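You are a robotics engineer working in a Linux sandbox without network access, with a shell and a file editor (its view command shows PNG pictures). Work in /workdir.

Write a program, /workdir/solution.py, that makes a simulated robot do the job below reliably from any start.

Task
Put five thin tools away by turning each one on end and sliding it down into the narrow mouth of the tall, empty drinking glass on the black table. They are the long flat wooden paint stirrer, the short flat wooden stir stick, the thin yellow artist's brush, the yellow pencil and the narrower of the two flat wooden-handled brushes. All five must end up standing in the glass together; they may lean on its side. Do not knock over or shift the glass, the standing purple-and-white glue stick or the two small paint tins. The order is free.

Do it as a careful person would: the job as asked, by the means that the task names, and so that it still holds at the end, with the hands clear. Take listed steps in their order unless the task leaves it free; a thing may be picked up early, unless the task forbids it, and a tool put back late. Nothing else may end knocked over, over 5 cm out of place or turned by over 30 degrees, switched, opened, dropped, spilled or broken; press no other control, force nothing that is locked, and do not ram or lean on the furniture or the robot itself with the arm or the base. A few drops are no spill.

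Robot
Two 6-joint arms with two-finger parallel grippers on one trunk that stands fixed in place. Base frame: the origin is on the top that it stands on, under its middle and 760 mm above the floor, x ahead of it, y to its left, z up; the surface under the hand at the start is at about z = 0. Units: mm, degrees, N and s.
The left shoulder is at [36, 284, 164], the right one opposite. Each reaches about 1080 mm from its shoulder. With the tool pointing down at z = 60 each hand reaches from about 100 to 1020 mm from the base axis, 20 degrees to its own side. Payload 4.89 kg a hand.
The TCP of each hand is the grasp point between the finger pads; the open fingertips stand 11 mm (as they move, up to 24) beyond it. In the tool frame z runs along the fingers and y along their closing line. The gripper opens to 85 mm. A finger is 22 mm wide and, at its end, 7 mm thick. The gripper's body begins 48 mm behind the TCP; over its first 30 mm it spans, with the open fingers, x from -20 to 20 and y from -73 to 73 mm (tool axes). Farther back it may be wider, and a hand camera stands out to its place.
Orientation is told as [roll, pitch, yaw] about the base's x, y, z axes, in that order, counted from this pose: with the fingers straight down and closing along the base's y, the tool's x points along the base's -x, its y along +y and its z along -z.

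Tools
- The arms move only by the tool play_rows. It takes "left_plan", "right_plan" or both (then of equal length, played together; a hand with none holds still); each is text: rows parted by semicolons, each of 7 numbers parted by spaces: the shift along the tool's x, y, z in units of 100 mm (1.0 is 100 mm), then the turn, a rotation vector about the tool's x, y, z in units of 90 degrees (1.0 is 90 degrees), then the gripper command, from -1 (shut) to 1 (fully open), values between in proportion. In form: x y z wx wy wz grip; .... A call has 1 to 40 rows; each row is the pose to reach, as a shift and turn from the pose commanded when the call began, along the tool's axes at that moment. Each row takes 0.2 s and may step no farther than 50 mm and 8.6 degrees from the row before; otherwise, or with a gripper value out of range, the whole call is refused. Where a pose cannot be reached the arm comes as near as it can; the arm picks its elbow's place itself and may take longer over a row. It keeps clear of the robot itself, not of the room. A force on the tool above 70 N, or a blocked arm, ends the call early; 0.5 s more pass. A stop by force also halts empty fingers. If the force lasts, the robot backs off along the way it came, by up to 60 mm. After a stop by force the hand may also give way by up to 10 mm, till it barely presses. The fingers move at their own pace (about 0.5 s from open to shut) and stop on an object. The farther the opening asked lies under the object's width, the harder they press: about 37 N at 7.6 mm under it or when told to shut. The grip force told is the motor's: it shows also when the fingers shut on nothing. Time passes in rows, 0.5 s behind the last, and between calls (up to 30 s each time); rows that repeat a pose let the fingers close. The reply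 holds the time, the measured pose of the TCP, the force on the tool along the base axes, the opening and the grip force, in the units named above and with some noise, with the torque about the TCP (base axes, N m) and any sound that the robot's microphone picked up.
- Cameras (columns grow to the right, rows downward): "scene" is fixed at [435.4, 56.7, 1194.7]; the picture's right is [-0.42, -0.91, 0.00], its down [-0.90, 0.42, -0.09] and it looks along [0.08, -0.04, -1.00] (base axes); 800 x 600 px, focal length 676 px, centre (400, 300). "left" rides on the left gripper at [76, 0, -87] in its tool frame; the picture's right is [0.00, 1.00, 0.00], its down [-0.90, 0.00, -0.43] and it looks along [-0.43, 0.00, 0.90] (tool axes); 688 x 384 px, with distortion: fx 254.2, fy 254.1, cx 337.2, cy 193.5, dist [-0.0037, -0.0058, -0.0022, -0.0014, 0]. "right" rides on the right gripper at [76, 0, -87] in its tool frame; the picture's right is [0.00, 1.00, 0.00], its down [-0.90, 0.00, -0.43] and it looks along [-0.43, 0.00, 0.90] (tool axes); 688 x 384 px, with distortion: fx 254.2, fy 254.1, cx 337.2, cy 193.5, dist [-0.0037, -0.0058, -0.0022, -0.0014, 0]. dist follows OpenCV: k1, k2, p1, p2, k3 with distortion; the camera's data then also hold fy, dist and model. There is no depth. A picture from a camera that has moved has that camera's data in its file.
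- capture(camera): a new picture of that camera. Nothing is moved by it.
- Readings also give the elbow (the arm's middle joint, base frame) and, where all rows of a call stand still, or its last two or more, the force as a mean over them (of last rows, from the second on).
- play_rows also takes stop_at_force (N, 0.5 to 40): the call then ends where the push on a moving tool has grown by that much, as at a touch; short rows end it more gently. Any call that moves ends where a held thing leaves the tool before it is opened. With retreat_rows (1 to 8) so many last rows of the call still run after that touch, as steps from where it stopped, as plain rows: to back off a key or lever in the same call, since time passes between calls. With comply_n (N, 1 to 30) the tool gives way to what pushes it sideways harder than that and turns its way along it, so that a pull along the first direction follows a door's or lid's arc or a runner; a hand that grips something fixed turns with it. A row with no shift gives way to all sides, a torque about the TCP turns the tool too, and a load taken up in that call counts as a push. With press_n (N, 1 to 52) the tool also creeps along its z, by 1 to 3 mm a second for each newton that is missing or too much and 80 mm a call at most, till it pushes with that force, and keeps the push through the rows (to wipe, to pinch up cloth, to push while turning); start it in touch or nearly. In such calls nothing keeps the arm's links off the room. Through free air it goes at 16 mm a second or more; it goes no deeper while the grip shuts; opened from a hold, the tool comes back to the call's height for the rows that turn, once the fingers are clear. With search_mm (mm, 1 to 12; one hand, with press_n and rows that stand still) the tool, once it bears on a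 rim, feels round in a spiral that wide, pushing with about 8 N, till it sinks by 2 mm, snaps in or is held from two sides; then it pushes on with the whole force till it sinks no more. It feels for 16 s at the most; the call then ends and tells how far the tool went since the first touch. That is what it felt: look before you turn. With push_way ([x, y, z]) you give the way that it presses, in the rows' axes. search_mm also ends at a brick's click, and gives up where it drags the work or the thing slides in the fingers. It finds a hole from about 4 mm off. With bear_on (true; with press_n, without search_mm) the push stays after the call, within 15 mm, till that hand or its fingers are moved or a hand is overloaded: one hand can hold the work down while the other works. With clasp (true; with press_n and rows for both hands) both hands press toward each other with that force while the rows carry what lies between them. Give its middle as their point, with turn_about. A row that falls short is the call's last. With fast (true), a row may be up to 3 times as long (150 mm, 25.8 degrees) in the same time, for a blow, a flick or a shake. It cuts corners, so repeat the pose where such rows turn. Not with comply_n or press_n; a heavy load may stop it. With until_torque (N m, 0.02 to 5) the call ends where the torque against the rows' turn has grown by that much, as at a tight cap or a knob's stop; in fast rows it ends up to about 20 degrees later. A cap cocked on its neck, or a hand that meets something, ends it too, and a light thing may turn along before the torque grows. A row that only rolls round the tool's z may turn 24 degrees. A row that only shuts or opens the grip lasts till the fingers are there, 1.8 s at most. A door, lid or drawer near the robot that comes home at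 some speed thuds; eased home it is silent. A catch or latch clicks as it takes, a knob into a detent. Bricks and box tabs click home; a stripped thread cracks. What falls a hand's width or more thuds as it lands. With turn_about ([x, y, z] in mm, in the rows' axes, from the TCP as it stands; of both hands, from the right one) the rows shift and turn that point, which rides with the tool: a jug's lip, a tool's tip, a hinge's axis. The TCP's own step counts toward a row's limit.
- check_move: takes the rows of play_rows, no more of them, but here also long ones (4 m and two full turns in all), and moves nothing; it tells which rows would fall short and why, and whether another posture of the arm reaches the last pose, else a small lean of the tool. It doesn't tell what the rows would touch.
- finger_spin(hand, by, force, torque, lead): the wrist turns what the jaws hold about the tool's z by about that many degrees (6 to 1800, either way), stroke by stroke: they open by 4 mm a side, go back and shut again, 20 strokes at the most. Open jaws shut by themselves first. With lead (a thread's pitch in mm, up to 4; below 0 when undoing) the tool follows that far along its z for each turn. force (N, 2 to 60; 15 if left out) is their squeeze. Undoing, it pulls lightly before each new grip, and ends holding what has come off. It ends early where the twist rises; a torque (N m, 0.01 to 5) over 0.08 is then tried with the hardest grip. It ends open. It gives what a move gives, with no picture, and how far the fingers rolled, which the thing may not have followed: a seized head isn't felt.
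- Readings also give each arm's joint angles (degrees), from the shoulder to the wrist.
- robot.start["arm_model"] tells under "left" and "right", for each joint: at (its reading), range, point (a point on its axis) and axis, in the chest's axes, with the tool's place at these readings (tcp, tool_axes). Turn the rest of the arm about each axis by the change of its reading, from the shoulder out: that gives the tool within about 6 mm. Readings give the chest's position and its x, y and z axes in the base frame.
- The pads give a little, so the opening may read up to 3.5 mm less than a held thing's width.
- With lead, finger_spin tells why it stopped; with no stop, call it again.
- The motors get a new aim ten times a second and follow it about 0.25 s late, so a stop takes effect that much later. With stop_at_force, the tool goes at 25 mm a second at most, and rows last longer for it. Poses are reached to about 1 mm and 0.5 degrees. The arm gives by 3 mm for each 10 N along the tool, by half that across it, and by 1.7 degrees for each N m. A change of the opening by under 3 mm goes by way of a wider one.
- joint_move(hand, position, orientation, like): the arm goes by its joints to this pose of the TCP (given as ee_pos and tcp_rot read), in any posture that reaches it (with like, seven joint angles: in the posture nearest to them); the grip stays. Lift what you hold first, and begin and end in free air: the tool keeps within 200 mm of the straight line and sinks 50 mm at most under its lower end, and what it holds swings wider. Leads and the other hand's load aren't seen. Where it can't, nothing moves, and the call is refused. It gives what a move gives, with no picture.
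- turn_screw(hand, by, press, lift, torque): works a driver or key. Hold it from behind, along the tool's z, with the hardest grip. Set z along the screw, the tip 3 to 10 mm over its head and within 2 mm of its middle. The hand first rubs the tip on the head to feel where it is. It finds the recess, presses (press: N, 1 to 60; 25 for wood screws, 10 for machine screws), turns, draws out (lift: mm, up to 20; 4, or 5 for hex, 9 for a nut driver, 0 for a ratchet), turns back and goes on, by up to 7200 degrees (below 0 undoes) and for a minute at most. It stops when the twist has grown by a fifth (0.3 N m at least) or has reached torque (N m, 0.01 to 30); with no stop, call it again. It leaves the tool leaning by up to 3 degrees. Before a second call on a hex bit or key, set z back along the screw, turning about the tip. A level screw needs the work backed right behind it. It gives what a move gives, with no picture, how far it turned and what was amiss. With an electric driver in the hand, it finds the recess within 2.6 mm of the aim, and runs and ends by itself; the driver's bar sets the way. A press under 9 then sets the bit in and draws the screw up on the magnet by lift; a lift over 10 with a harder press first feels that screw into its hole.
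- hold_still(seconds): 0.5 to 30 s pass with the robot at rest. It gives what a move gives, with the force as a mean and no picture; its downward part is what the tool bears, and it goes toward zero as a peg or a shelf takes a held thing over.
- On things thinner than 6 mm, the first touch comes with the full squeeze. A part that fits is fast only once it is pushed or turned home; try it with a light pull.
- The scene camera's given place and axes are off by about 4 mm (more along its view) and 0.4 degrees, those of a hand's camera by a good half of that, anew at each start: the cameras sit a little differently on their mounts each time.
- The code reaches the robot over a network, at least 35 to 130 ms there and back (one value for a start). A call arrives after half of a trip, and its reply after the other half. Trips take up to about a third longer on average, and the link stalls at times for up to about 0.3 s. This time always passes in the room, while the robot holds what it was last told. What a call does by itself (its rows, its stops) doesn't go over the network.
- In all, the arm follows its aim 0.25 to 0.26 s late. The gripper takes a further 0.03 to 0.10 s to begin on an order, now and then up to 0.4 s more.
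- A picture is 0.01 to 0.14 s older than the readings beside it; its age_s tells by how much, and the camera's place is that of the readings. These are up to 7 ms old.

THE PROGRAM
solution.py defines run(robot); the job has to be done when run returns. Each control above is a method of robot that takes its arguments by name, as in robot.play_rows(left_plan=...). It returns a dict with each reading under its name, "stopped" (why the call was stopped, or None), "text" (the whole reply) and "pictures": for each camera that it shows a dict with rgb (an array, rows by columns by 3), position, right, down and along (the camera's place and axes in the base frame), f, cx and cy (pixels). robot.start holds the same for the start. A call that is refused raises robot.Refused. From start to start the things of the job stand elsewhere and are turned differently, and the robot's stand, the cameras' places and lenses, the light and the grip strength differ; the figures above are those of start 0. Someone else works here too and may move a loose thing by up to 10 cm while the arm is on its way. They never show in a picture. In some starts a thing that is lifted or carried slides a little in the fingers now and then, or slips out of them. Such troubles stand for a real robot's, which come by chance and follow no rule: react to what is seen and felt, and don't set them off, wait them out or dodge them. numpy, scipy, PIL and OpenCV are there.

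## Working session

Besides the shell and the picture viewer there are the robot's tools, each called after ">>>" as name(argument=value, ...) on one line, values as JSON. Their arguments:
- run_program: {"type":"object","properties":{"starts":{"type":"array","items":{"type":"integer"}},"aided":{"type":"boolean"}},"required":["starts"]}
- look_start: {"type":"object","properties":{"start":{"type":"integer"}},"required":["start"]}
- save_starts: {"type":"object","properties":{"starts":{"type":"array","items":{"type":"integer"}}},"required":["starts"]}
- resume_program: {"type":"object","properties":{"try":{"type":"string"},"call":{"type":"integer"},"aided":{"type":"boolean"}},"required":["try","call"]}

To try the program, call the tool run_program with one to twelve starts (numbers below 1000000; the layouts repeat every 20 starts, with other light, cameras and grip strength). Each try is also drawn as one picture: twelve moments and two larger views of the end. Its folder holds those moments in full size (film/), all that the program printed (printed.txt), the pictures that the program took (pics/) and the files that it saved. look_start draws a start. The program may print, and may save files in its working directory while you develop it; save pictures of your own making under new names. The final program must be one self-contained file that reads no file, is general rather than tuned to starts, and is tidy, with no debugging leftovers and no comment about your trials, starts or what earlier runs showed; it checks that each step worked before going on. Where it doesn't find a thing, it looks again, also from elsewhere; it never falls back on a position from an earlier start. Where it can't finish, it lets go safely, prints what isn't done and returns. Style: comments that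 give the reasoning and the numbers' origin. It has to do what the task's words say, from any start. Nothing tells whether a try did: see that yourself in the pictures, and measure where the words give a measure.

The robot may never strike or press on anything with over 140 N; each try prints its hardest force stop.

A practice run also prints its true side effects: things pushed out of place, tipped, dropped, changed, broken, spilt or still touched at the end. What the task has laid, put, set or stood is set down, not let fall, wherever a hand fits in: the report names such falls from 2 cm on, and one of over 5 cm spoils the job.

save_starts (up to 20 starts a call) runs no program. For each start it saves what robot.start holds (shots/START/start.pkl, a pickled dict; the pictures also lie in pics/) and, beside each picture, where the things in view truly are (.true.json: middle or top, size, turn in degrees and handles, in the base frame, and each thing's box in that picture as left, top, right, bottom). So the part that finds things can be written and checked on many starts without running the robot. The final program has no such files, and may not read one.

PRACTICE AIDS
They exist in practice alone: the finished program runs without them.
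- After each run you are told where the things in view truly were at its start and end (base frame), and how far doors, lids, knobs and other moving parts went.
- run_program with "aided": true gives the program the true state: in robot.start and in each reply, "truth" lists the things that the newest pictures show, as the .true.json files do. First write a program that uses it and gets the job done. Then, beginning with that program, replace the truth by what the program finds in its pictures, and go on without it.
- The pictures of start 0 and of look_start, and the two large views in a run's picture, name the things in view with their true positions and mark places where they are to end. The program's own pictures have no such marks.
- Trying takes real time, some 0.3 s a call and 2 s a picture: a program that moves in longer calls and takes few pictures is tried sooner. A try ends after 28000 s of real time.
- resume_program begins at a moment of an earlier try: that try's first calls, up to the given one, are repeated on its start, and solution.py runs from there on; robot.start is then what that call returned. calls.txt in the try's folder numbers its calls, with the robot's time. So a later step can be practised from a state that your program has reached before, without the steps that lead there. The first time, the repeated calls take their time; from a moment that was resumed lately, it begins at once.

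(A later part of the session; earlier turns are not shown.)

```bash
cd /workdir && cat src/d_arm.py src/e_plan.py
```

```text
# ---------------------------------------------------------------- the arms

def angle_about(axis, a, b):
    """The turn about an axis that takes the direction a to b (radians)."""
    return np.arctan2(axis @ np.cross(a, b), a @ b - (a @ axis) * (b @ axis))


def shifted(pose, shift):
    return pose[0] + shift, pose[1]


def blend(a, b, share):
    return a[0] + share * (b[0] - a[0]), a[1] @ turn(share * turn_between(a[1], b[1]))


class Chain:
    """One arm's six joints, from the start's arm model. The shoulder, the elbow and the first
    wrist joint turn about parallel axes, which gives the joints of a pose in closed form."""

    USED = [0, 1, 3, 4, 5, 6]       # the model lists seven joints; the third is fixed

    def __init__(self, start, side):
        model = start["arm_model"][side]
        chest = np.array(start["chest axes"], float)
        self.home = np.radians(model["at"])[self.USED]
        self.limits = np.radians(model["range"])[self.USED] + np.radians([6, -6])
        self.points = np.array(model["point"])[self.USED] @ chest + start["chest position"]
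        self.axes = unit(np.array(model["axis"])[self.USED] @ chest)
        self.home_pose = read_pose(start, side)
        self.hand_length = (self.home_pose[0] - self.points[4]) @ self.home_pose[1][:, 2]

    def forward(self, joints):
        """The hand's pose, and the arm's corners from the elbow to the wrist's middle."""
        axes, shift, points = np.eye(3), np.zeros(3), []
        for point, axis, angle in zip(self.points, self.axes, joints - self.home):
            points.append(axes @ point + shift)
            axes = axes @ turn(axis * angle)
            shift = points[-1] - axes @ point
        pose = axes @ self.home_pose[0] + shift, axes @ self.home_pose[1]
        return pose, np.array(points[2:5] + [pose[0] - self.hand_length * pose[1][:, 2]])

    def inverse(self, pose):
        """The joints for a pose in the start's posture, or None where it is out of reach or the
        wrist comes within 20 degrees of folding flat, where small moves take large turns."""
        base, shoulder, elbow, wrist = self.points[:4]
        swivel, hinge, _, _, tilt, roll = self.axes
        home, middle = [p - self.hand_length * axes[:, 2] - base for p, axes in (self.home_pose, pose)]
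        offset = home @ hinge / np.linalg.norm(middle[:2])
        if abs(offset) > 0.9:
            return None
        aside = np.sign(angle_about(swivel, hinge, home)) * np.arccos(offset)
        swivelled = angle_about(swivel, turn(swivel * aside) @ hinge, middle)
        middle, axes = turn(-swivel * swivelled) @ middle, turn(-swivel * swivelled) @ pose[1]
        x_home, _, z_home = self.home_pose[1].T
        pitched = angle_about(hinge, np.cross(hinge, z_home), np.cross(hinge, axes[:, 2]))
        reach = middle + turn(hinge * pitched) @ (wrist - base - home) + base - shoulder
        upper, fore, reach = [v - hinge * (v @ hinge) for v in (elbow - shoulder, wrist - elbow, reach)]
        bend = (reach @ reach - upper @ upper - fore @ fore) / (2 * np.linalg.norm(upper) * np.linalg.norm(fore))
        if abs(bend) > 0.97 or abs(axes[:, 2] @ hinge) > np.cos(np.radians(20)):
            return None
        bent_home = angle_about(hinge, upper, fore)
        bent = np.sign(bent_home) * np.arccos(bend) - bent_home
        raised = angle_about(hinge, upper + turn(hinge * bent) @ fore, reach)
        axes = turn(-hinge * pitched) @ axes
        tilted = angle_about(tilt, z_home, axes[:, 2])
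        rolled = angle_about(roll, x_home, turn(-tilt * tilted) @ axes[:, 0])
        signs = np.r_[1, np.sign(self.axes[1:4] @ hinge), 1, 1]
        joints = self.home + signs * [swivelled, raised, bent, pitched - raised - bent, tilted, rolled]
        centres = self.limits.mean(1)
        joints = centres + (joints - centres + np.pi) % (2 * np.pi) - np.pi
        return joints if np.all((joints > self.limits[:, 0]) & (joints < self.limits[:, 1])) else None


def read_pose(reply, side):
    return (np.array(reply[side + "_ee_pos"], float),
            Rotation.from_euler("xyz", reply[side + "_tcp_rot"], degrees=True).as_matrix() @ HAND_DOWN)


class Setback(Exception):
    """A step did not work; the tool in question gets another try."""


class Arm:
    """Moves one arm and keeps its latest readings. While it holds a tool, `held` is that tool
    and its lie in the tool frame."""

    def __init__(self, robot, side):
        self.robot, self.side = robot, side
        self.chain, self.mount = Chain(robot.start, side), Mount()
        self.asked, self.held = 85.0, None
        self._note(robot.start)

    def _note(self, reply):
        self.pose = read_pose(reply, self.side)
        self.joints = np.radians(reply[self.side + "_joint angles"])[Chain.USED]
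        self.opening = float(reply[self.side + "_opening"])
        self.force = np.array(reply[self.side + "_ft_force"], float)

    def play(self, poses, **options):
        """Goes through poses, a row each. Tells whether it was stopped."""
        for first in range(0, len(poses), 40):
            place, axes = self.pose
            rows = [np.r_[(p - place) @ axes / 100, turn_between(axes, r) * 2 / np.pi, self.asked / 42.5 - 1]
                    for p, r in poses[first:first + 40]]
            plan = "; ".join(" ".join(f"{value:.5f}" for value in row) for row in rows)
            reply = self.robot.play_rows(**{self.side + "_plan": plan}, **options)
            self._note(reply)
            if reply["stopped"]:
                return True
        return False

    def follow(self, paths):
        """Goes along paths, each a function from 0..1 to a pose, easing into and out of each.
        Rows stay within 42 mm and 7 degrees, a little under what play_rows allows."""
        poses = []
        for path in paths:
            probes = [path(share) for share in np.linspace(0, 1, 21)]
            pace = max(max(np.linalg.norm(a[0] - b[0]) / 42, np.linalg.norm(turn_between(a[1], b[1])) / np.radians(7))
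                       for a, b in zip(probes, probes[1:]))
            shares = np.linspace(0, 1, int(1.5 * 20 * pace) + 2)[1:]      # easing peaks at 1.5 times the mean
            poses += [path(s * s * (3 - 2 * s)) for s in shares]
        if self.play(poses + poses[-1:]):
            raise Setback(f"the {self.side} arm was stopped on its way")

    def line(self, *poses):
        """Straight lines through poses."""
        self.follow([lambda s, a=a, b=b: blend(a, b, s) for a, b in zip((self.pose,) + poses, poses)])

    def swing(self, corners, goal):
        """To a pose through sets of joint angles, all joints turning evenly between them."""
        corners = [self.joints] + corners
        poses = [self.pose] + [self.chain.forward(joints)[0] for joints in corners[1:-1]] + [goal]

        def leg(i):
            # The model is off by up to 1 mm; blending that out makes each leg end where it should.
            model = [self.chain.forward(joints)[0] for joints in corners[i:i + 2]]
            misses = [(p[0] - m[0], m[1].T @ p[1]) for p, m in zip(poses[i:], model)]

            def path(share):
                place, axes = self.chain.forward(corners[i] + share * (corners[i + 1] - corners[i]))[0]
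                shift, twist = blend(*misses, share)
                return place + shift, axes @ twist
            return path

        self.follow([leg(i) for i in range(len(corners) - 1)])

    def settle(self, pose):
        """A long move ends up to 3 mm off. Short ones after it bring that down to half a mm; they
        aim a little short, as the joints overshoot when they break loose."""
        for _ in range(4):
            if np.linalg.norm(pose[0] - self.pose[0]) < 0.6 \
                    and np.linalg.norm(turn_between(self.pose[1], pose[1])) < np.radians(0.4):
                break
            self.line(blend(self.pose, pose, 0.65))

    def feel(self, pose, force, step):
        """Toward a pose in rows of `step` mm, until a touch of `force` N. Tells whether it touched."""
        count = int(np.linalg.norm(pose[0] - self.pose[0]) / step) + 1
        return self.play([blend(self.pose, pose, (i + 1) / count) for i in range(count)], stop_at_force=force)

    def grip(self, opening):
        self.asked = float(np.clip(opening, 0, 85))
        self.play([self.pose] * 3)

    def look(self):
        picture = self.robot.capture(camera=self.side)["pictures"][self.side]
        return View(picture, self.pose, self.opening, self.mount)

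    def eye_pose(self, eye, yaw, lift):
        """The hand's pose that puts its camera at `eye`."""
        axes = hand_axes(yaw, lift)
        return np.asarray(eye, float) - axes @ self.mount.place, axes


# ---------------------------------------------------------------- keeping clear, and planning

def cylinder_balls(xy, radius, height, lowest=0.0):
    """The side and top of an upright cylinder as balls (rows of x, y, z and radius)."""
    size = min(radius, 8.0)
    rings = [(radius - size, z, 12) for z in np.arange(height - 2 * size, lowest, -12)] \
        + [(r, height - size, 14) for r in np.arange(radius - 2 * size, 0, -14)] + [(radius - size, height - size, 5)]
    return np.array([(xy[0] + r * np.cos(a), xy[1] + r * np.sin(a), z, size) for r, z, pitch in rings
                     for a in np.linspace(0, 2 * np.pi, int(2 * np.pi * r / pitch) + 1, endpoint=False)])


def hand_boxes(opening):
    """The hand as boxes in the tool frame, mirrored in y: (x, y, z) of the low and high corner.
    The first two are a finger's thin end and its holder; the others are 3 mm too large."""
    half, tip = opening / 2, fingertip(opening)
    return np.array([[(-11, half, tip - 10), (11, half + 7, tip)],
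                     [(-11, half, tip - 38), (11, half + 15, tip - 10)],
                     [(-23, 0, -38), (23, half + 40, tip - 38)],                # the fingers' links
                     [(-23, 0, -80), (23, 66 + half / 4, -38)],
                     [(-45, 0, -150), (45, 48, -68)],                           # the body
                     [(40, 0, -130), (106, 28, -72)]], float)                   # the camera


def arm_balls(pose, corners):
    """The forearm and the wrist's three housings: 45 mm in radius, and 62 at the joints."""
    flange = pose[0] - 160 * pose[1][:, 2]
    ends = np.vstack([corners, flange])
    links = [np.linspace(a, b, n) for a, b, n in zip(ends, ends[1:], (9, 3, 3, 3))]
    return np.vstack([np.c_[np.vstack(links), np.full(18, 45)], np.c_[corners, np.full(4, 62)]])


class Room:
    """What is known to be where. `lying` and `inside` (the glass) map names to (tool, lie)."""

    def __init__(self, arms):
        self.arms = arms
        self.round = {kind: [] for kind in ROUND}
        self.glass = None
        self.lying, self.inside = {}, {}

    def is_taken(self, tool, lie):
        """Whether another tool is known to be along most of this lie."""
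        points = np.c_[lie.at(np.linspace(0, tool.length, 9)), np.zeros(9)]
        return any(np.median([ball_gap(point[None], other.balls(its_lie)) for point in points]) < 2
                   for name, (other, its_lie) in {**self.lying, **self.inside}.items() if name != tool.name)

    def is_in_glass(self, tool, lie):
        middle = lie.at(tool.length / 2)
        return abs(lie.axis[2]) > 0.8 and np.linalg.norm(middle[:2] - self.glass) < GLASS_MOUTH + 5

    def obstacles(self, arm, but=None):
        """Everything that an arm must keep clear of, as balls: but for one tool, by its name."""
        parts = [cylinder_balls(xy, ROUND[kind][0] + 2, ROUND[kind][1] + 1)
                 for kind in ("stand", "cup", "tin", "glue") for xy in self.round[kind]]
        # The jar, tub and bottles on the stand reach 132 mm from its middle and are up to 192 mm high.
        parts += [cylinder_balls(xy, 132, 195, 68) for xy in self.round["stand"]]
        parts += [cylinder_balls(xy, 32, GLASS_HEIGHT)
                  for xy in (self.round["glass"] if self.glass is None else [self.glass])]
        parts += [tool.balls(lie) for name, (tool, lie) in {**self.lying, **self.inside}.items() if name != but]
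        for other in self.arms:
            if other is not arm:
                hand = np.array([(0, -40, -5, 32), (0, 40, -5, 32), (0, -35, -55, 45), (0, 35, -55, 45),
                                 (0, 0, -110, 50), (75, 0, -100, 42)], float)
                parts += [arm_balls(other.pose, other.chain.forward(other.joints)[1]),
                          np.c_[other.pose[0] + hand[:, :3] @ other.pose[1].T, hand[:, 3]]]
                if other.held:
                    parts.append(other.held[0].balls(other.held[1].out_of(other.pose)))
        return np.vstack(parts)


def gaps(arm, joints, opening, obstacles, pose=None):
    """How far the fingers' ends, and how far the rest of the arm, are from the nearest obstacle.
    Flat things are not mapped (canvas, rag, beads: up to 25 mm), so the hand's body stays above
    that, and the arm above the 45 mm of a cup that may have been overlooked."""
    model_pose, corners = arm.chain.forward(joints)
    place, axes = pose or model_pose
    boxes, links = hand_boxes(opening), arm_balls(model_pose, corners)
    near = obstacles[np.abs(obstacles[:, :3] - place).max(1) < 260]
    local = (near[:, None, :3] - place) @ axes
    local[..., 1] = np.abs(local[..., 1])
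    apart = np.linalg.norm(np.maximum(np.maximum(boxes[:, 0] - local, local - boxes[:, 1]), 0), axis=2) - near[:, 3:]
    apart = apart.min(0, initial=999)
    down = axes[2] * [1, 0, 1]
    lowest = place[2] + np.minimum(boxes[:, 0] * down, boxes[:, 1] * down).sum(1) - boxes[:, 1, 1] * abs(axes[2, 1])
    return apart[:2].min(), min(apart[2:].min(), lowest[2:].min() - 12, lowest[4:].min() - 25,
                                ball_gap(links, obstacles), np.min(links[:, 2] - links[:, 3]) - 45)


def pose_gaps(arm, pose, opening, obstacles):
    """As gaps(), for a pose; far below zero if the arm does not reach it."""
    joints = arm.chain.inverse(pose)
    return (-99, -99) if joints is None else gaps(arm, joints, opening, obstacles, pose)


def plan_route(room, arm, goal):
    """Sets of joint angles that lead to a pose with 20 mm to spare, or with as much as its two ends
    have. The least detour upward from either end is taken."""
    obstacles, opening = room.obstacles(arm), max(arm.opening, arm.asked)

    def gap(joints):
        pose = arm.chain.forward(joints)[0]
        least = min(*gaps(arm, joints, opening, obstacles), pose[0][2] - 25)
        if arm.held:
            balls = arm.held[0].balls(arm.held[1].out_of(pose))[::5]
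            least = min(least, ball_gap(balls, obstacles), balls[:, 2].min() - 10)
        return least

    def is_clear(a, b, wanted):
        count = int(np.abs(a - b).max() / np.radians(2)) + 2
        return all(gap(joints) > wanted for joints in np.linspace(a, b, count))

    end = arm.chain.inverse(goal)
    if end is not None:
        rises = (0, 50, 110, 190, 290)
        for first, last in sorted(((a, b) for a in rises for b in rises), key=sum):
            up = arm.chain.inverse(shifted(arm.pose, first * UP)) if first else arm.joints
            over = arm.chain.inverse(shifted(goal, last * UP))
            if up is not None and over is not None and is_clear(up, over, 20) \
                    and is_clear(arm.joints, up, min(20, gap(arm.joints)) - 3) \
                    and is_clear(over, end, min(20, gap(end)) - 3):
                return [up] * bool(first) + [over] + [end] * bool(last)
    raise Setback(f"the {arm.side} arm has no clear way")


def looking_pose(room, arm, target, away, yaw, lift=0.0, roll=0.0):
    """A pose whose camera has a point well above the fingers in its picture (18 degrees off their
    direction), from `away` mm or as much farther, or turned as little, as it takes to keep clear."""
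    obstacles = room.obstacles(arm)
    for swerve, share in ((0, 1), (0, 0.5), (40, 1), (-40, 1), (90, 0.5), (-90, 0.5), (180, 0.5)):
        axes = turn(heading(yaw + swerve) * np.radians(roll * share)) @ hand_axes(yaw + swerve, lift * share)
        for more in (0, 40, 80, 140):
            pose = target - axes @ (arm.mount.place + (away + more) * np.array([-0.31, 0, 0.95])), axes
            if min(pose_gaps(arm, pose, 85, obstacles)) > 25:
                return pose
    raise Setback(f"the {arm.side} camera has no place to look from")


# With a tool standing on the glass's floor, the fingers are 3 mm above the rim at this station.
RIM_STATION = GLASS_HEIGHT - GLASS_FLOOR + 3
# A tool that cannot be held that high is let go at most this far above the floor.
MOST_DROP = 17.0


class Grasp:
    """The fingers close across a tool's width and meet its axis at `slant` degrees, the hand
    leaning toward its upper end and the camera toward its foot. The fingertips' deeper corner
    lies `depth` mm under the axis at `station`; `play` is the gap at either side before closing."""

    def __init__(self, tool, lie, slant, station, depth, play):
        self.tool, self.lie, self.slant, self.station, self.play = tool, lie, slant, station, play
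        # The fingertips stay half a mm above the table.
        height = (lie.at(station)[2] - 0.5) / lie.normal[2]
        self.depth, self.on_table = min(depth, height), height < depth
        sine, cosine = np.sin(np.radians(slant)), np.cos(np.radians(slant))
        # The other corner of the 22 mm wide fingertip is the lowest point once the tool is upright.
        self.drop = max(0.0, RIM_STATION - (station - 22 * sine))
        # The stations that the pads cover, where a flat tool's whole edge counts.
        under = self.depth + tool.flat * tool.thickness / 2
        first = station - min(under * sine / max(cosine, 1e-6), 22 / sine - under * cosine / sine)
        last = station + under * cosine / sine
        self.cover = min(last, tool.solid[1]) - max(first, tool.solid[0])
        self.width = 2 * tool.half_width(np.linspace(first, last, 9)).max()
        self.opening = self.width + 2 * play
        x, z = cosine * lie.normal - sine * lie.axis, -sine * lie.normal - cosine * lie.axis
        corner = lie.at(station) - self.depth * lie.normal
        self.pose = corner + 11 * x - fingertip(self.width) * z, np.column_stack([x, np.cross(z, x), z])

    def at(self, lie):
        """The same grasp for a slightly different lie."""
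        return Grasp(self.tool, lie, self.slant, self.station, self.depth + self.on_table, self.play)

    def above(self, height):
        return shifted(self.pose, height * self.lie.normal)


def plan_grasp(room, arm, tool, lie, for_glass):
    """The best grasp, or None. For the glass it takes an upper end, at a slant that has the hand
    pointing 14 to 35 degrees down at the mouth, since a level hand would bring the wrist near the
    table. Otherwise it is a grasp near the middle, to carry the tool to where there is room."""
    options = []
    # The hand may lean to either side of a round tool, which gets a finger out of a narrow gap.
    for way_up, roll in product((tool, tool.upended), (0,) if tool.flat else (0, -20, 20, -45, 45)):
        its_lie = lie if way_up is tool else lie.upended(tool.length)
        its_lie = Lie(its_lie.foot, its_lie.axis, turn(its_lie.axis * np.radians(roll)) @ np.cross(UP, its_lie.axis))
        if for_glass:
            top = way_up.solid[1]
            slants, stations = (55, 62, 69, 76), top + np.array([10, 6, 2, -2, -6, -12]) * way_up.may_stand
        else:
            slants, stations = (90, 75, 60), np.arange(way_up.solid[0] + 22, way_up.solid[1], 6)
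        for slant, station, depth, play in product(slants, stations, (3.5, 6, 10), (6, 4, 2.7, 2)):
            if roll and its_lie.at(station)[2] < depth + 16:        # the lower finger would meet the table
                continue
            grasp = Grasp(way_up, its_lie, slant, station, depth, play)
            # The costs count like mm of missing clearance.
            cost = 0.3 * max(0, 13 - grasp.cover) + 0.3 * (6 - play) + 0.2 * max(0, 6 - grasp.depth) + 0.03 * abs(roll)
            if for_glass:
                cost += 0.4 * grasp.drop + 0.03 * abs(slant - 62) + 0.02 * abs(station - top)
            else:
                cost += 0.02 * (90 - slant) + 0.03 * abs(station - 11 - tool.length / 2) + 2 * (way_up is not tool)
            if grasp.cover > 6 and (not for_glass or way_up.may_stand and grasp.drop <= MOST_DROP):
                options.append((cost, grasp))
    obstacles = room.obstacles(arm, but=tool.name)
    best_cost, best = np.inf, None
    for cost, grasp in sorted(options, key=lambda option: option[0]):
        for height in (0, 15, 40):
            if cost >= best_cost:
                break
            fingers, rest = pose_gaps(arm, grasp.above(height), grasp.opening, obstacles)
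            # While another kind of grasp is left to try, a finger wants a gap 4.5 mm wider than itself.
            # As the last resort it may graze a neighbour, which gives way.
            tight = rest < 0 or (min(fingers - 1, fingers + grasp.play - 4.5) < 0 if for_glass else fingers < -0.5)
            cost += np.inf if tight else max(0, 4 - fingers) + 0.05 * max(0, 25 - rest)
        if cost < best_cost:
            best_cost, best = cost, grasp
    return best


def carrying_pose(in_hand, lie):
    """The hand's pose that brings a held tool to a lie."""
    axes = np.column_stack([lie.axis, lie.across, lie.normal]) @ np.vstack([in_hand.axis, in_hand.across, in_hand.normal])
    return lie.foot - axes @ in_hand.foot, axes


def plan_lay_down(room, arm, clutter):
    """A lie for the held tool on plain table or cloth, near by, where it can be taken for the glass."""
    (tool, in_hand), (grid, marks) = arm.held, clutter
    now = in_hand.out_of(arm.pose)
    middles = np.c_[grid.xy[::6, ::6].reshape(-1, 2), np.full(grid.xy[::6, ::6].size // 2, tool.thickness / 2)]
    options = []
    for swerve in range(-180, 180, 20):
        axis = heading(bearing(now.axis) + swerve)
        # 15 mm beyond either end and 30 mm to either side, for the fingers.
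        patch = np.array([s * axis + t * np.cross(UP, axis) for t in (-30, -10, 10, 30)
                          for s in np.linspace(-1, 1, 15) * (tool.length / 2 + 15)])
        cells = ((middles[:, None] + patch)[..., :2] - grid.low) / grid.cell
        worst = ndimage.map_coordinates(marks, np.moveaxis(cells, -1, 0), order=0, cval=1).max(1)
        costs = np.linalg.norm(middles - now.at(tool.length / 2), axis=1) + abs(swerve) + 1500 * np.maximum(worst, 0.12)
        options += [(costs[i], Lie(middles[i] - axis * tool.length / 2, axis)) for i in np.flatnonzero(worst < 0.35)]
    obstacles = room.obstacles(arm)
    for _, lie in sorted(options, key=lambda option: option[0]):
        if ball_gap(tool.balls(lie)[::5], obstacles) > 35 \
                and pose_gaps(arm, carrying_pose(in_hand, lie), arm.opening + 12, obstacles)[1] > 5 \
                and plan_grasp(room, arm, tool, lie, for_glass=True):
            return lie
    raise Setback("there is no free place to lay it down")


# The hand comes at the glass on this heading: from its own side, and away from the stand.
APPROACH = -30.0
# The order of the work, and where each tool's axis is to meet the glass's floor and the level of
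# its rim, in mm (ahead, to the left) of its middle as the hand sees it. Each leans toward its own
# part of the wall and leaves the near side free for the next; short before long, so that no tool
# already standing is in the fingers' way.
SLOTS = {STICK: ((13, 0), (22, 0)), NARROW_BRUSH: ((4, 0), (14, 0)), ARTIST_BRUSH: ((-4, -13), (1, -21)),
         PENCIL: ((-4, 14), (1, 21)), PADDLE: ((-12, 0), (-17, 0))}


def plan_way_in(room, arm, slot, blocked, rng):
    """The lie on the glass's floor that the held tool can reach by sliding along its own axis, as
    near its slot as the others allow, and away from lies that proved `blocked`. Also tells how
    far above that lie the fingers have to stop."""
    tool, in_hand = arm.held
    count = 3000
    spread = rng.uniform(0, 1, (count, 1, 1)) ** 2
    spread[0] = 0
    aside = spread * rng.normal(0, 14, (count, 2, 2))
    swerve = np.round(spread[:, 0, 0] * rng.normal(0, 3, count)).clip(-5, 5) * 15
    to_base = turn(UP * np.radians(APPROACH))[:2, :2]
    ends = np.dstack([room.glass + (np.array(slot) + aside) @ to_base.T,
                      np.tile([GLASS_FLOOR, GLASS_HEIGHT], (count, 1))])
    lies = Lie(ends[:, 0], ends[:, 1] - ends[:, 0], heading(APPROACH + swerve + 90).T)

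    def half_width(stations):
        """Of the room that it sweeps: all that is lower on the tool passes each station."""
        return np.interp(stations, tool.outline[:, 0], np.maximum.accumulate(tool.outline[:, 1]))

    # The wall must not be touched at all: 0.5 N at the rim would begin to tip the glass.
    stations = np.array([1, 14, 70, GLASS_HEIGHT - GLASS_FLOOR])
    half = half_width(stations)
    radius = np.minimum(half, tool.thickness / 2)
    wall = np.interp(stations, [0, stations[-1]], [GLASS_WELL, GLASS_MOUTH]) - radius
    to_wall = np.min([wall - np.linalg.norm((lies.at(stations) + side * (half - radius)[:, None]
                                             * lies.across[:, None])[..., :2] - room.glass, axis=2)
                      for side in (-1, 1)], axis=(0, 2))
    to_others = np.full(count, 9.0)
    for other, lie in room.inside.values():
        balls = other.balls(lie)[::2]
        along, across, normal = [way @ balls[:, :3].T - np.sum(way * lies.foot, 1, keepdims=True)
                                 for way in (lies.axis, lies.across, lies.normal)]
        half = half_width(along)
        radius = np.minimum(half, tool.thickness / 2)
        apart = np.hypot(np.maximum(np.abs(across) - half + radius, 0), normal) - radius - balls[:, 3]
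        to_others = np.minimum(to_others, apart.min(1))
    costs = 0.1 * np.linalg.norm(aside, axis=2).sum(1) + 0.02 * np.abs(swerve) \
        + 1.5 * np.maximum(0, 3 - to_wall) + np.maximum(0, 2.5 - to_others) + np.where(to_wall < 1.5, np.inf, 0)
    for lie in blocked:
        costs += 0.5 * np.maximum(0, 14 - np.linalg.norm(lie.at([0, stations[-1]]) - ends, axis=2).sum(1))

    obstacles = room.obstacles(arm)
    best_cost, best = np.inf, None
    for i in np.argsort(costs)[:300]:
        if costs[i] >= best_cost:
            break
        lie = lies.pick(i)
        pose = carrying_pose(in_hand, lie)
        tips = pose[0] + np.array([(x, 0, fingertip(arm.opening)) for x in (-11, 11)]) @ pose[1].T
        drop = max(0.0, GLASS_HEIGHT + 3 - tips[:, 2].min())
        fingers, rest = np.min([pose_gaps(arm, shifted(pose, (drop + rise) * lie.axis), arm.opening + 7, obstacles)
                                for rise in (0, 20, 150)], axis=0)
        cost = costs[i] + 0.7 * max(0, 2 - fingers) + 0.3 * max(0, 5 - rest)
        if rest > -3 and drop < MOST_DROP + 2 and cost < best_cost:
            best_cost, best = cost, (lie, drop)
    if best is None:
        raise Setback("it cannot be brought into the glass as it is held")
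    LOG('way in', round(best_cost, 1), 'ab', (best[0].at([0, 136])[:, :2] - room.glass) @ to_base, 'drop', round(best[1], 1), 'az', round(bearing(-best[0].normal)))  #D
    return best
```

```bash
cd /workdir && cat src/a_geom.py src/b_view.py
```

```text
from itertools import product

import cv2
import numpy as np
from scipy import ndimage
from scipy.optimize import least_squares
from scipy.spatial.distance import cdist
from scipy.spatial.transform import Rotation

# ---------------------------------------------------------------- geometry
# Lengths are in mm, in the base frame unless a comment says "tool frame". A pose of a hand is
# (position, 3x3 matrix whose columns are the tool's axes).

UP = np.array([0.0, 0.0, 1.0])
HAND_DOWN = np.diag([-1.0, 1.0, -1.0])      # the tool's axes at roll = pitch = yaw = 0


def unit(v):
    v = np.asarray(v, float)
    return v / np.maximum(np.linalg.norm(v, axis=-1, keepdims=True), 1e-9)


def turn(vector):
    """The rotation matrix of a rotation vector (radians)."""
    return cv2.Rodrigues(np.asarray(vector, float))[0]


def turn_between(a, b):
    """The rotation vector, in the axes a, that takes the axes a to the axes b."""
    return Rotation.from_matrix(a.T @ b).as_rotvec()


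def heading(degrees):
    return np.array([np.cos(np.radians(degrees)), np.sin(np.radians(degrees)), 0.0 * degrees])


def bearing(v):
    return np.degrees(np.arctan2(v[1], v[0]))


def hand_axes(yaw, lift=0.0):
    """Fingers down, then raised by `lift` degrees toward the heading `yaw`; the camera trails."""
    return turn(UP * np.radians(yaw)) @ turn([0, -np.radians(lift), 0]) @ HAND_DOWN


def ramp(x, zero, one):
    """A soft threshold: 0 at `zero`, 1 at `one`."""
    return np.clip((x - zero) / (one - zero), 0, 1)


def ball_gap(a, b):
    """The least gap between two sets of balls, each as rows of x, y, z and radius."""
    return float(np.min(cdist(a[:, :3], b[:, :3]) - a[:, 3:] - b[:, 3], initial=999))


def fingertip(opening):
    """How far the fingertips stand beyond the TCP: 11 mm when open, 24 mm when shut, as they
    swing on parallel links 57 mm long."""
    return min(24.0, np.sqrt(57.1 ** 2 - (opening / 2 - 4.9) ** 2) - 32.0)


# ---------------------------------------------------------------- pictures

class Mount:
    """Where a hand camera sits, in the tool frame: as given, plus what calibrate() finds."""

    PLACE = np.array([75.7, 0.0, -87.0])
    AXES = np.column_stack([[0, 1, 0], unit([-0.902, 0, -0.431]), unit([-0.431, 0, 0.902])])

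    def __init__(self):
        self.adjust(np.zeros(6))

    def adjust(self, error):
        """error: a shift, and a turn in mm at 200 mm, so that both weigh alike in a fit."""
        self.error = np.array(error)
        self.place = self.PLACE + error[:3]
        self.axes = self.AXES @ turn(error[3:] / 200)


class View:
    """A hand camera's picture without its distortion, with the hand's pose when it was taken."""

    def __init__(self, picture, hand_pose, opening, mount):
        self.hand_pose, self.mount = hand_pose, mount
        # The given centre counts from the picture's corner, OpenCV from the first pixel's middle.
        self.lens = np.array([[picture["f"], 0, picture["cx"] - 0.5],
                              [0, picture.get("fy", picture["f"]), picture["cy"] - 0.5], [0, 0, 1]])
        height, width = picture["rgb"].shape[:2]
        maps = cv2.initUndistortRectifyMap(self.lens, np.asarray(picture.get("dist", np.zeros(5)), float),
                                           None, self.lens, (width, height), cv2.CV_32FC1)
        self.rgb = cv2.remap(np.asarray(picture["rgb"], np.uint8)[..., :3], *maps, cv2.INTER_CUBIC,
                             borderMode=cv2.BORDER_REPLICATE).astype(np.float32)
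        # The root of the brightness shows the black table's things as well as the white cloth's.
        self.grey = np.sqrt(self.rgb.mean(2) / 255)
        self.seen = self._unhidden(opening)
        self.kept = {}

    @property
    def eye(self):
        return self.hand_pose[0] + self.hand_pose[1] @ self.mount.place

    @property
    def axes(self):
        return self.hand_pose[1] @ self.mount.axes

    def project(self, points):
        """Pixels and depths of points."""
        rays = (points - self.eye) @ (self.axes @ self.lens.T)
        depth = np.maximum(rays[..., 2], 1.0)
        return rays[..., :2] / depth[..., None], depth

    def _unhidden(self, opening):
        """1 where the room shows, 0 on the hand's own fingers, links and palm."""
        seen = np.zeros(self.grey.shape, np.uint8)
        seen[2:-2, 2:-2] = 1
        half, tip = opening / 2, fingertip(opening)
        # Each part is the hull of (half width in x, y, z) in the tool frame, 2 mm too large.
        parts = ([(12, half - 1, tip + 2), (12, half + 9, tip + 2), (12, half + 17, tip - 10),
                  (12, half - 1, tip - 40), (14, half + 22, tip - 40)],
                 [(20, half + 1, tip - 36), (13, half + 28, tip - 36), (20, half / 2 + 2, -45), (16, 76, -50)],
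                 [(14, 0, -52), (14, 40, -52), (14, 0, -58), (14, 40, -58)])
        for part in parts:
            for side in (-1, 1):
                corners = np.array([(s * x, side * y, z) for x, y, z in part for s in (-1, 1)])
                pixels = self.project(self.hand_pose[0] + corners @ self.hand_pose[1].T)[0]
                cv2.fillConvexPoly(seen, cv2.convexHull(np.round(pixels).astype(np.int32)), 0)
        return seen.astype(np.float32)

    def sample(self, image, pixels):
        """Values of an image at pixels of any shape (..., 2); 0 outside of it."""
        flat = pixels.reshape(-1, 2).astype(np.float32)
        padded = np.zeros((-(-len(flat) // 1024) * 1024, 2), np.float32)
        padded[:len(flat)] = np.clip(flat, -9, 9999)
        values = cv2.remap(image, padded.reshape(-1, 1024, 2), None, cv2.INTER_LINEAR)
        return values.reshape(len(padded), -1)[:len(flat)].reshape(pixels.shape[:-1] + image.shape[2:])

    def colours(self, blur):
        """Per pixel: grey, warmth (yellow against blue), redness (red against green), how far
        it is burnt out, and whether it is seen."""
        if blur not in self.kept:
            rgb = cv2.GaussianBlur(self.rgb, (0, 0), blur)
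            total = rgb.sum(2) + 30      # 30 keeps the grain of dark pixels from counting as colour
            tint = np.dstack([rgb @ np.float32([1, 1, -2]), rgb @ np.float32([1, -1, 0])]) / total[..., None]
            # The camera's colour cast is what the black table and the fingers show.
            dark = (total > 70) & (total < 230) & (np.abs(tint[..., 0]) < 0.13)
            if dark.any():
                tint -= np.median(tint[dark], axis=0)
            self.kept[blur] = np.dstack([np.sqrt(rgb.mean(2) / 255), tint, ramp(rgb[..., 1], 235, 250),
                                         self.seen]).astype(np.float32)
        return self.kept[blur]

    def features(self):
        """SIFT features: their rays in the camera's axes, and their descriptors."""
        if "sift" not in self.kept:
            sift = cv2.SIFT_create(contrastThreshold=0.015, enable_precise_upscale=True)
            points, descriptors = sift.detectAndCompute((self.grey * 255).astype(np.uint8),
                                                        self.seen.astype(np.uint8))
            sharp = [i for i, p in enumerate(points) if p.size < 8]
            pixels = np.array([points[i].pt + (1,) for i in sharp]).reshape(-1, 3)
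            self.kept["sift"] = pixels @ np.linalg.inv(self.lens).T, descriptors[sharp] if sharp else None
        return self.kept["sift"]


def calibrate(views, mounts):
    """Finds how the hand cameras sit on their mounts (off by about 2 mm and 0.2 degrees): the
    rays to a feature that two pictures share have to meet."""
    pairs = []
    for i, a in enumerate(views):
        for b in views[:i]:
            (rays_a, of_a), (rays_b, of_b) = a.features(), b.features()
            if min(len(rays_a), len(rays_b)) < 2 or np.linalg.norm(a.eye - b.eye) < 30:
                continue
            good = [m for m, n in cv2.BFMatcher().knnMatch(of_a, of_b, k=2) if m.distance < 0.8 * n.distance]
            if good:
                pairs.append((a, b, rays_a[[m.queryIdx for m in good]], rays_b[[m.trainIdx for m in good]]))
    if not pairs:
        return

    def misses(errors):
        """Sampson's distances, in pixels."""
        for mount, error in zip(mounts, errors.reshape(-1, 6)):
            mount.adjust(error)
        out = []
        for a, b, rays_a, rays_b in pairs:
            base, in_a, in_b = unit(a.eye - b.eye), rays_a @ a.axes.T, rays_b @ b.axes.T
            line_a, line_b = np.cross(base, in_a), np.cross(base, in_b)
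            slope = np.hypot(np.linalg.norm(line_a @ b.axes[:, :2], axis=1),
                             np.linalg.norm(line_b @ a.axes[:, :2], axis=1))
            out.append(a.lens[0, 0] * np.sum(line_a * in_b, 1) / slope)
        return np.concatenate(out)

    errors = np.concatenate([mount.error for mount in mounts])
    for gate in (5.0, 1.5):     # the mounts' errors explain up to 5 px; true matches end within 1.5
        near = np.abs(misses(errors)) < gate
        errors = least_squares(lambda e: np.r_[misses(e)[near], 0.1 * e], errors,
                               loss="cauchy", f_scale=0.4).x
    misses(errors)      # leaves the mounts at the result


class Grid:
    """Cells over the part of the table that the arms reach, indexed [x, y]."""

    def __init__(self, cell, low=(130, -480), high=(1180, 600)):
        self.cell, self.low = cell, np.array(low, float)
        self.shape = tuple(int(n) for n in (np.array(high) - self.low) // cell)
        self.xy = self.low + cell * np.moveaxis(np.indices(self.shape), 0, -1)

    def warp(self, view, image, z):
        """An image laid onto the level plane at the height z."""
        plane = np.column_stack([[0, self.cell, 0], [self.cell, 0, 0], np.r_[self.low, z] - view.eye])
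        return cv2.warpPerspective(image, view.lens @ view.axes.T @ plane, self.shape[::-1],
                                   flags=cv2.INTER_LINEAR | cv2.WARP_INVERSE_MAP)

    def weight(self, view, z):
        """How much a view counts for each cell: not where it is hidden, and less beyond 450 mm,
        where a pixel covers 2 mm and more."""
        away = np.sum((self.xy - view.eye[:2]) ** 2, -1) + (z - view.eye[2]) ** 2
        ahead = (self.xy - view.eye[:2]) @ view.axes[:2, 2] + (z - view.eye[2]) * view.axes[2, 2] > 50
        return (self.warp(view, view.seen, z) * np.minimum(1, 450 ** 2 / away) ** 1.5 * ahead).astype(np.float32)
```

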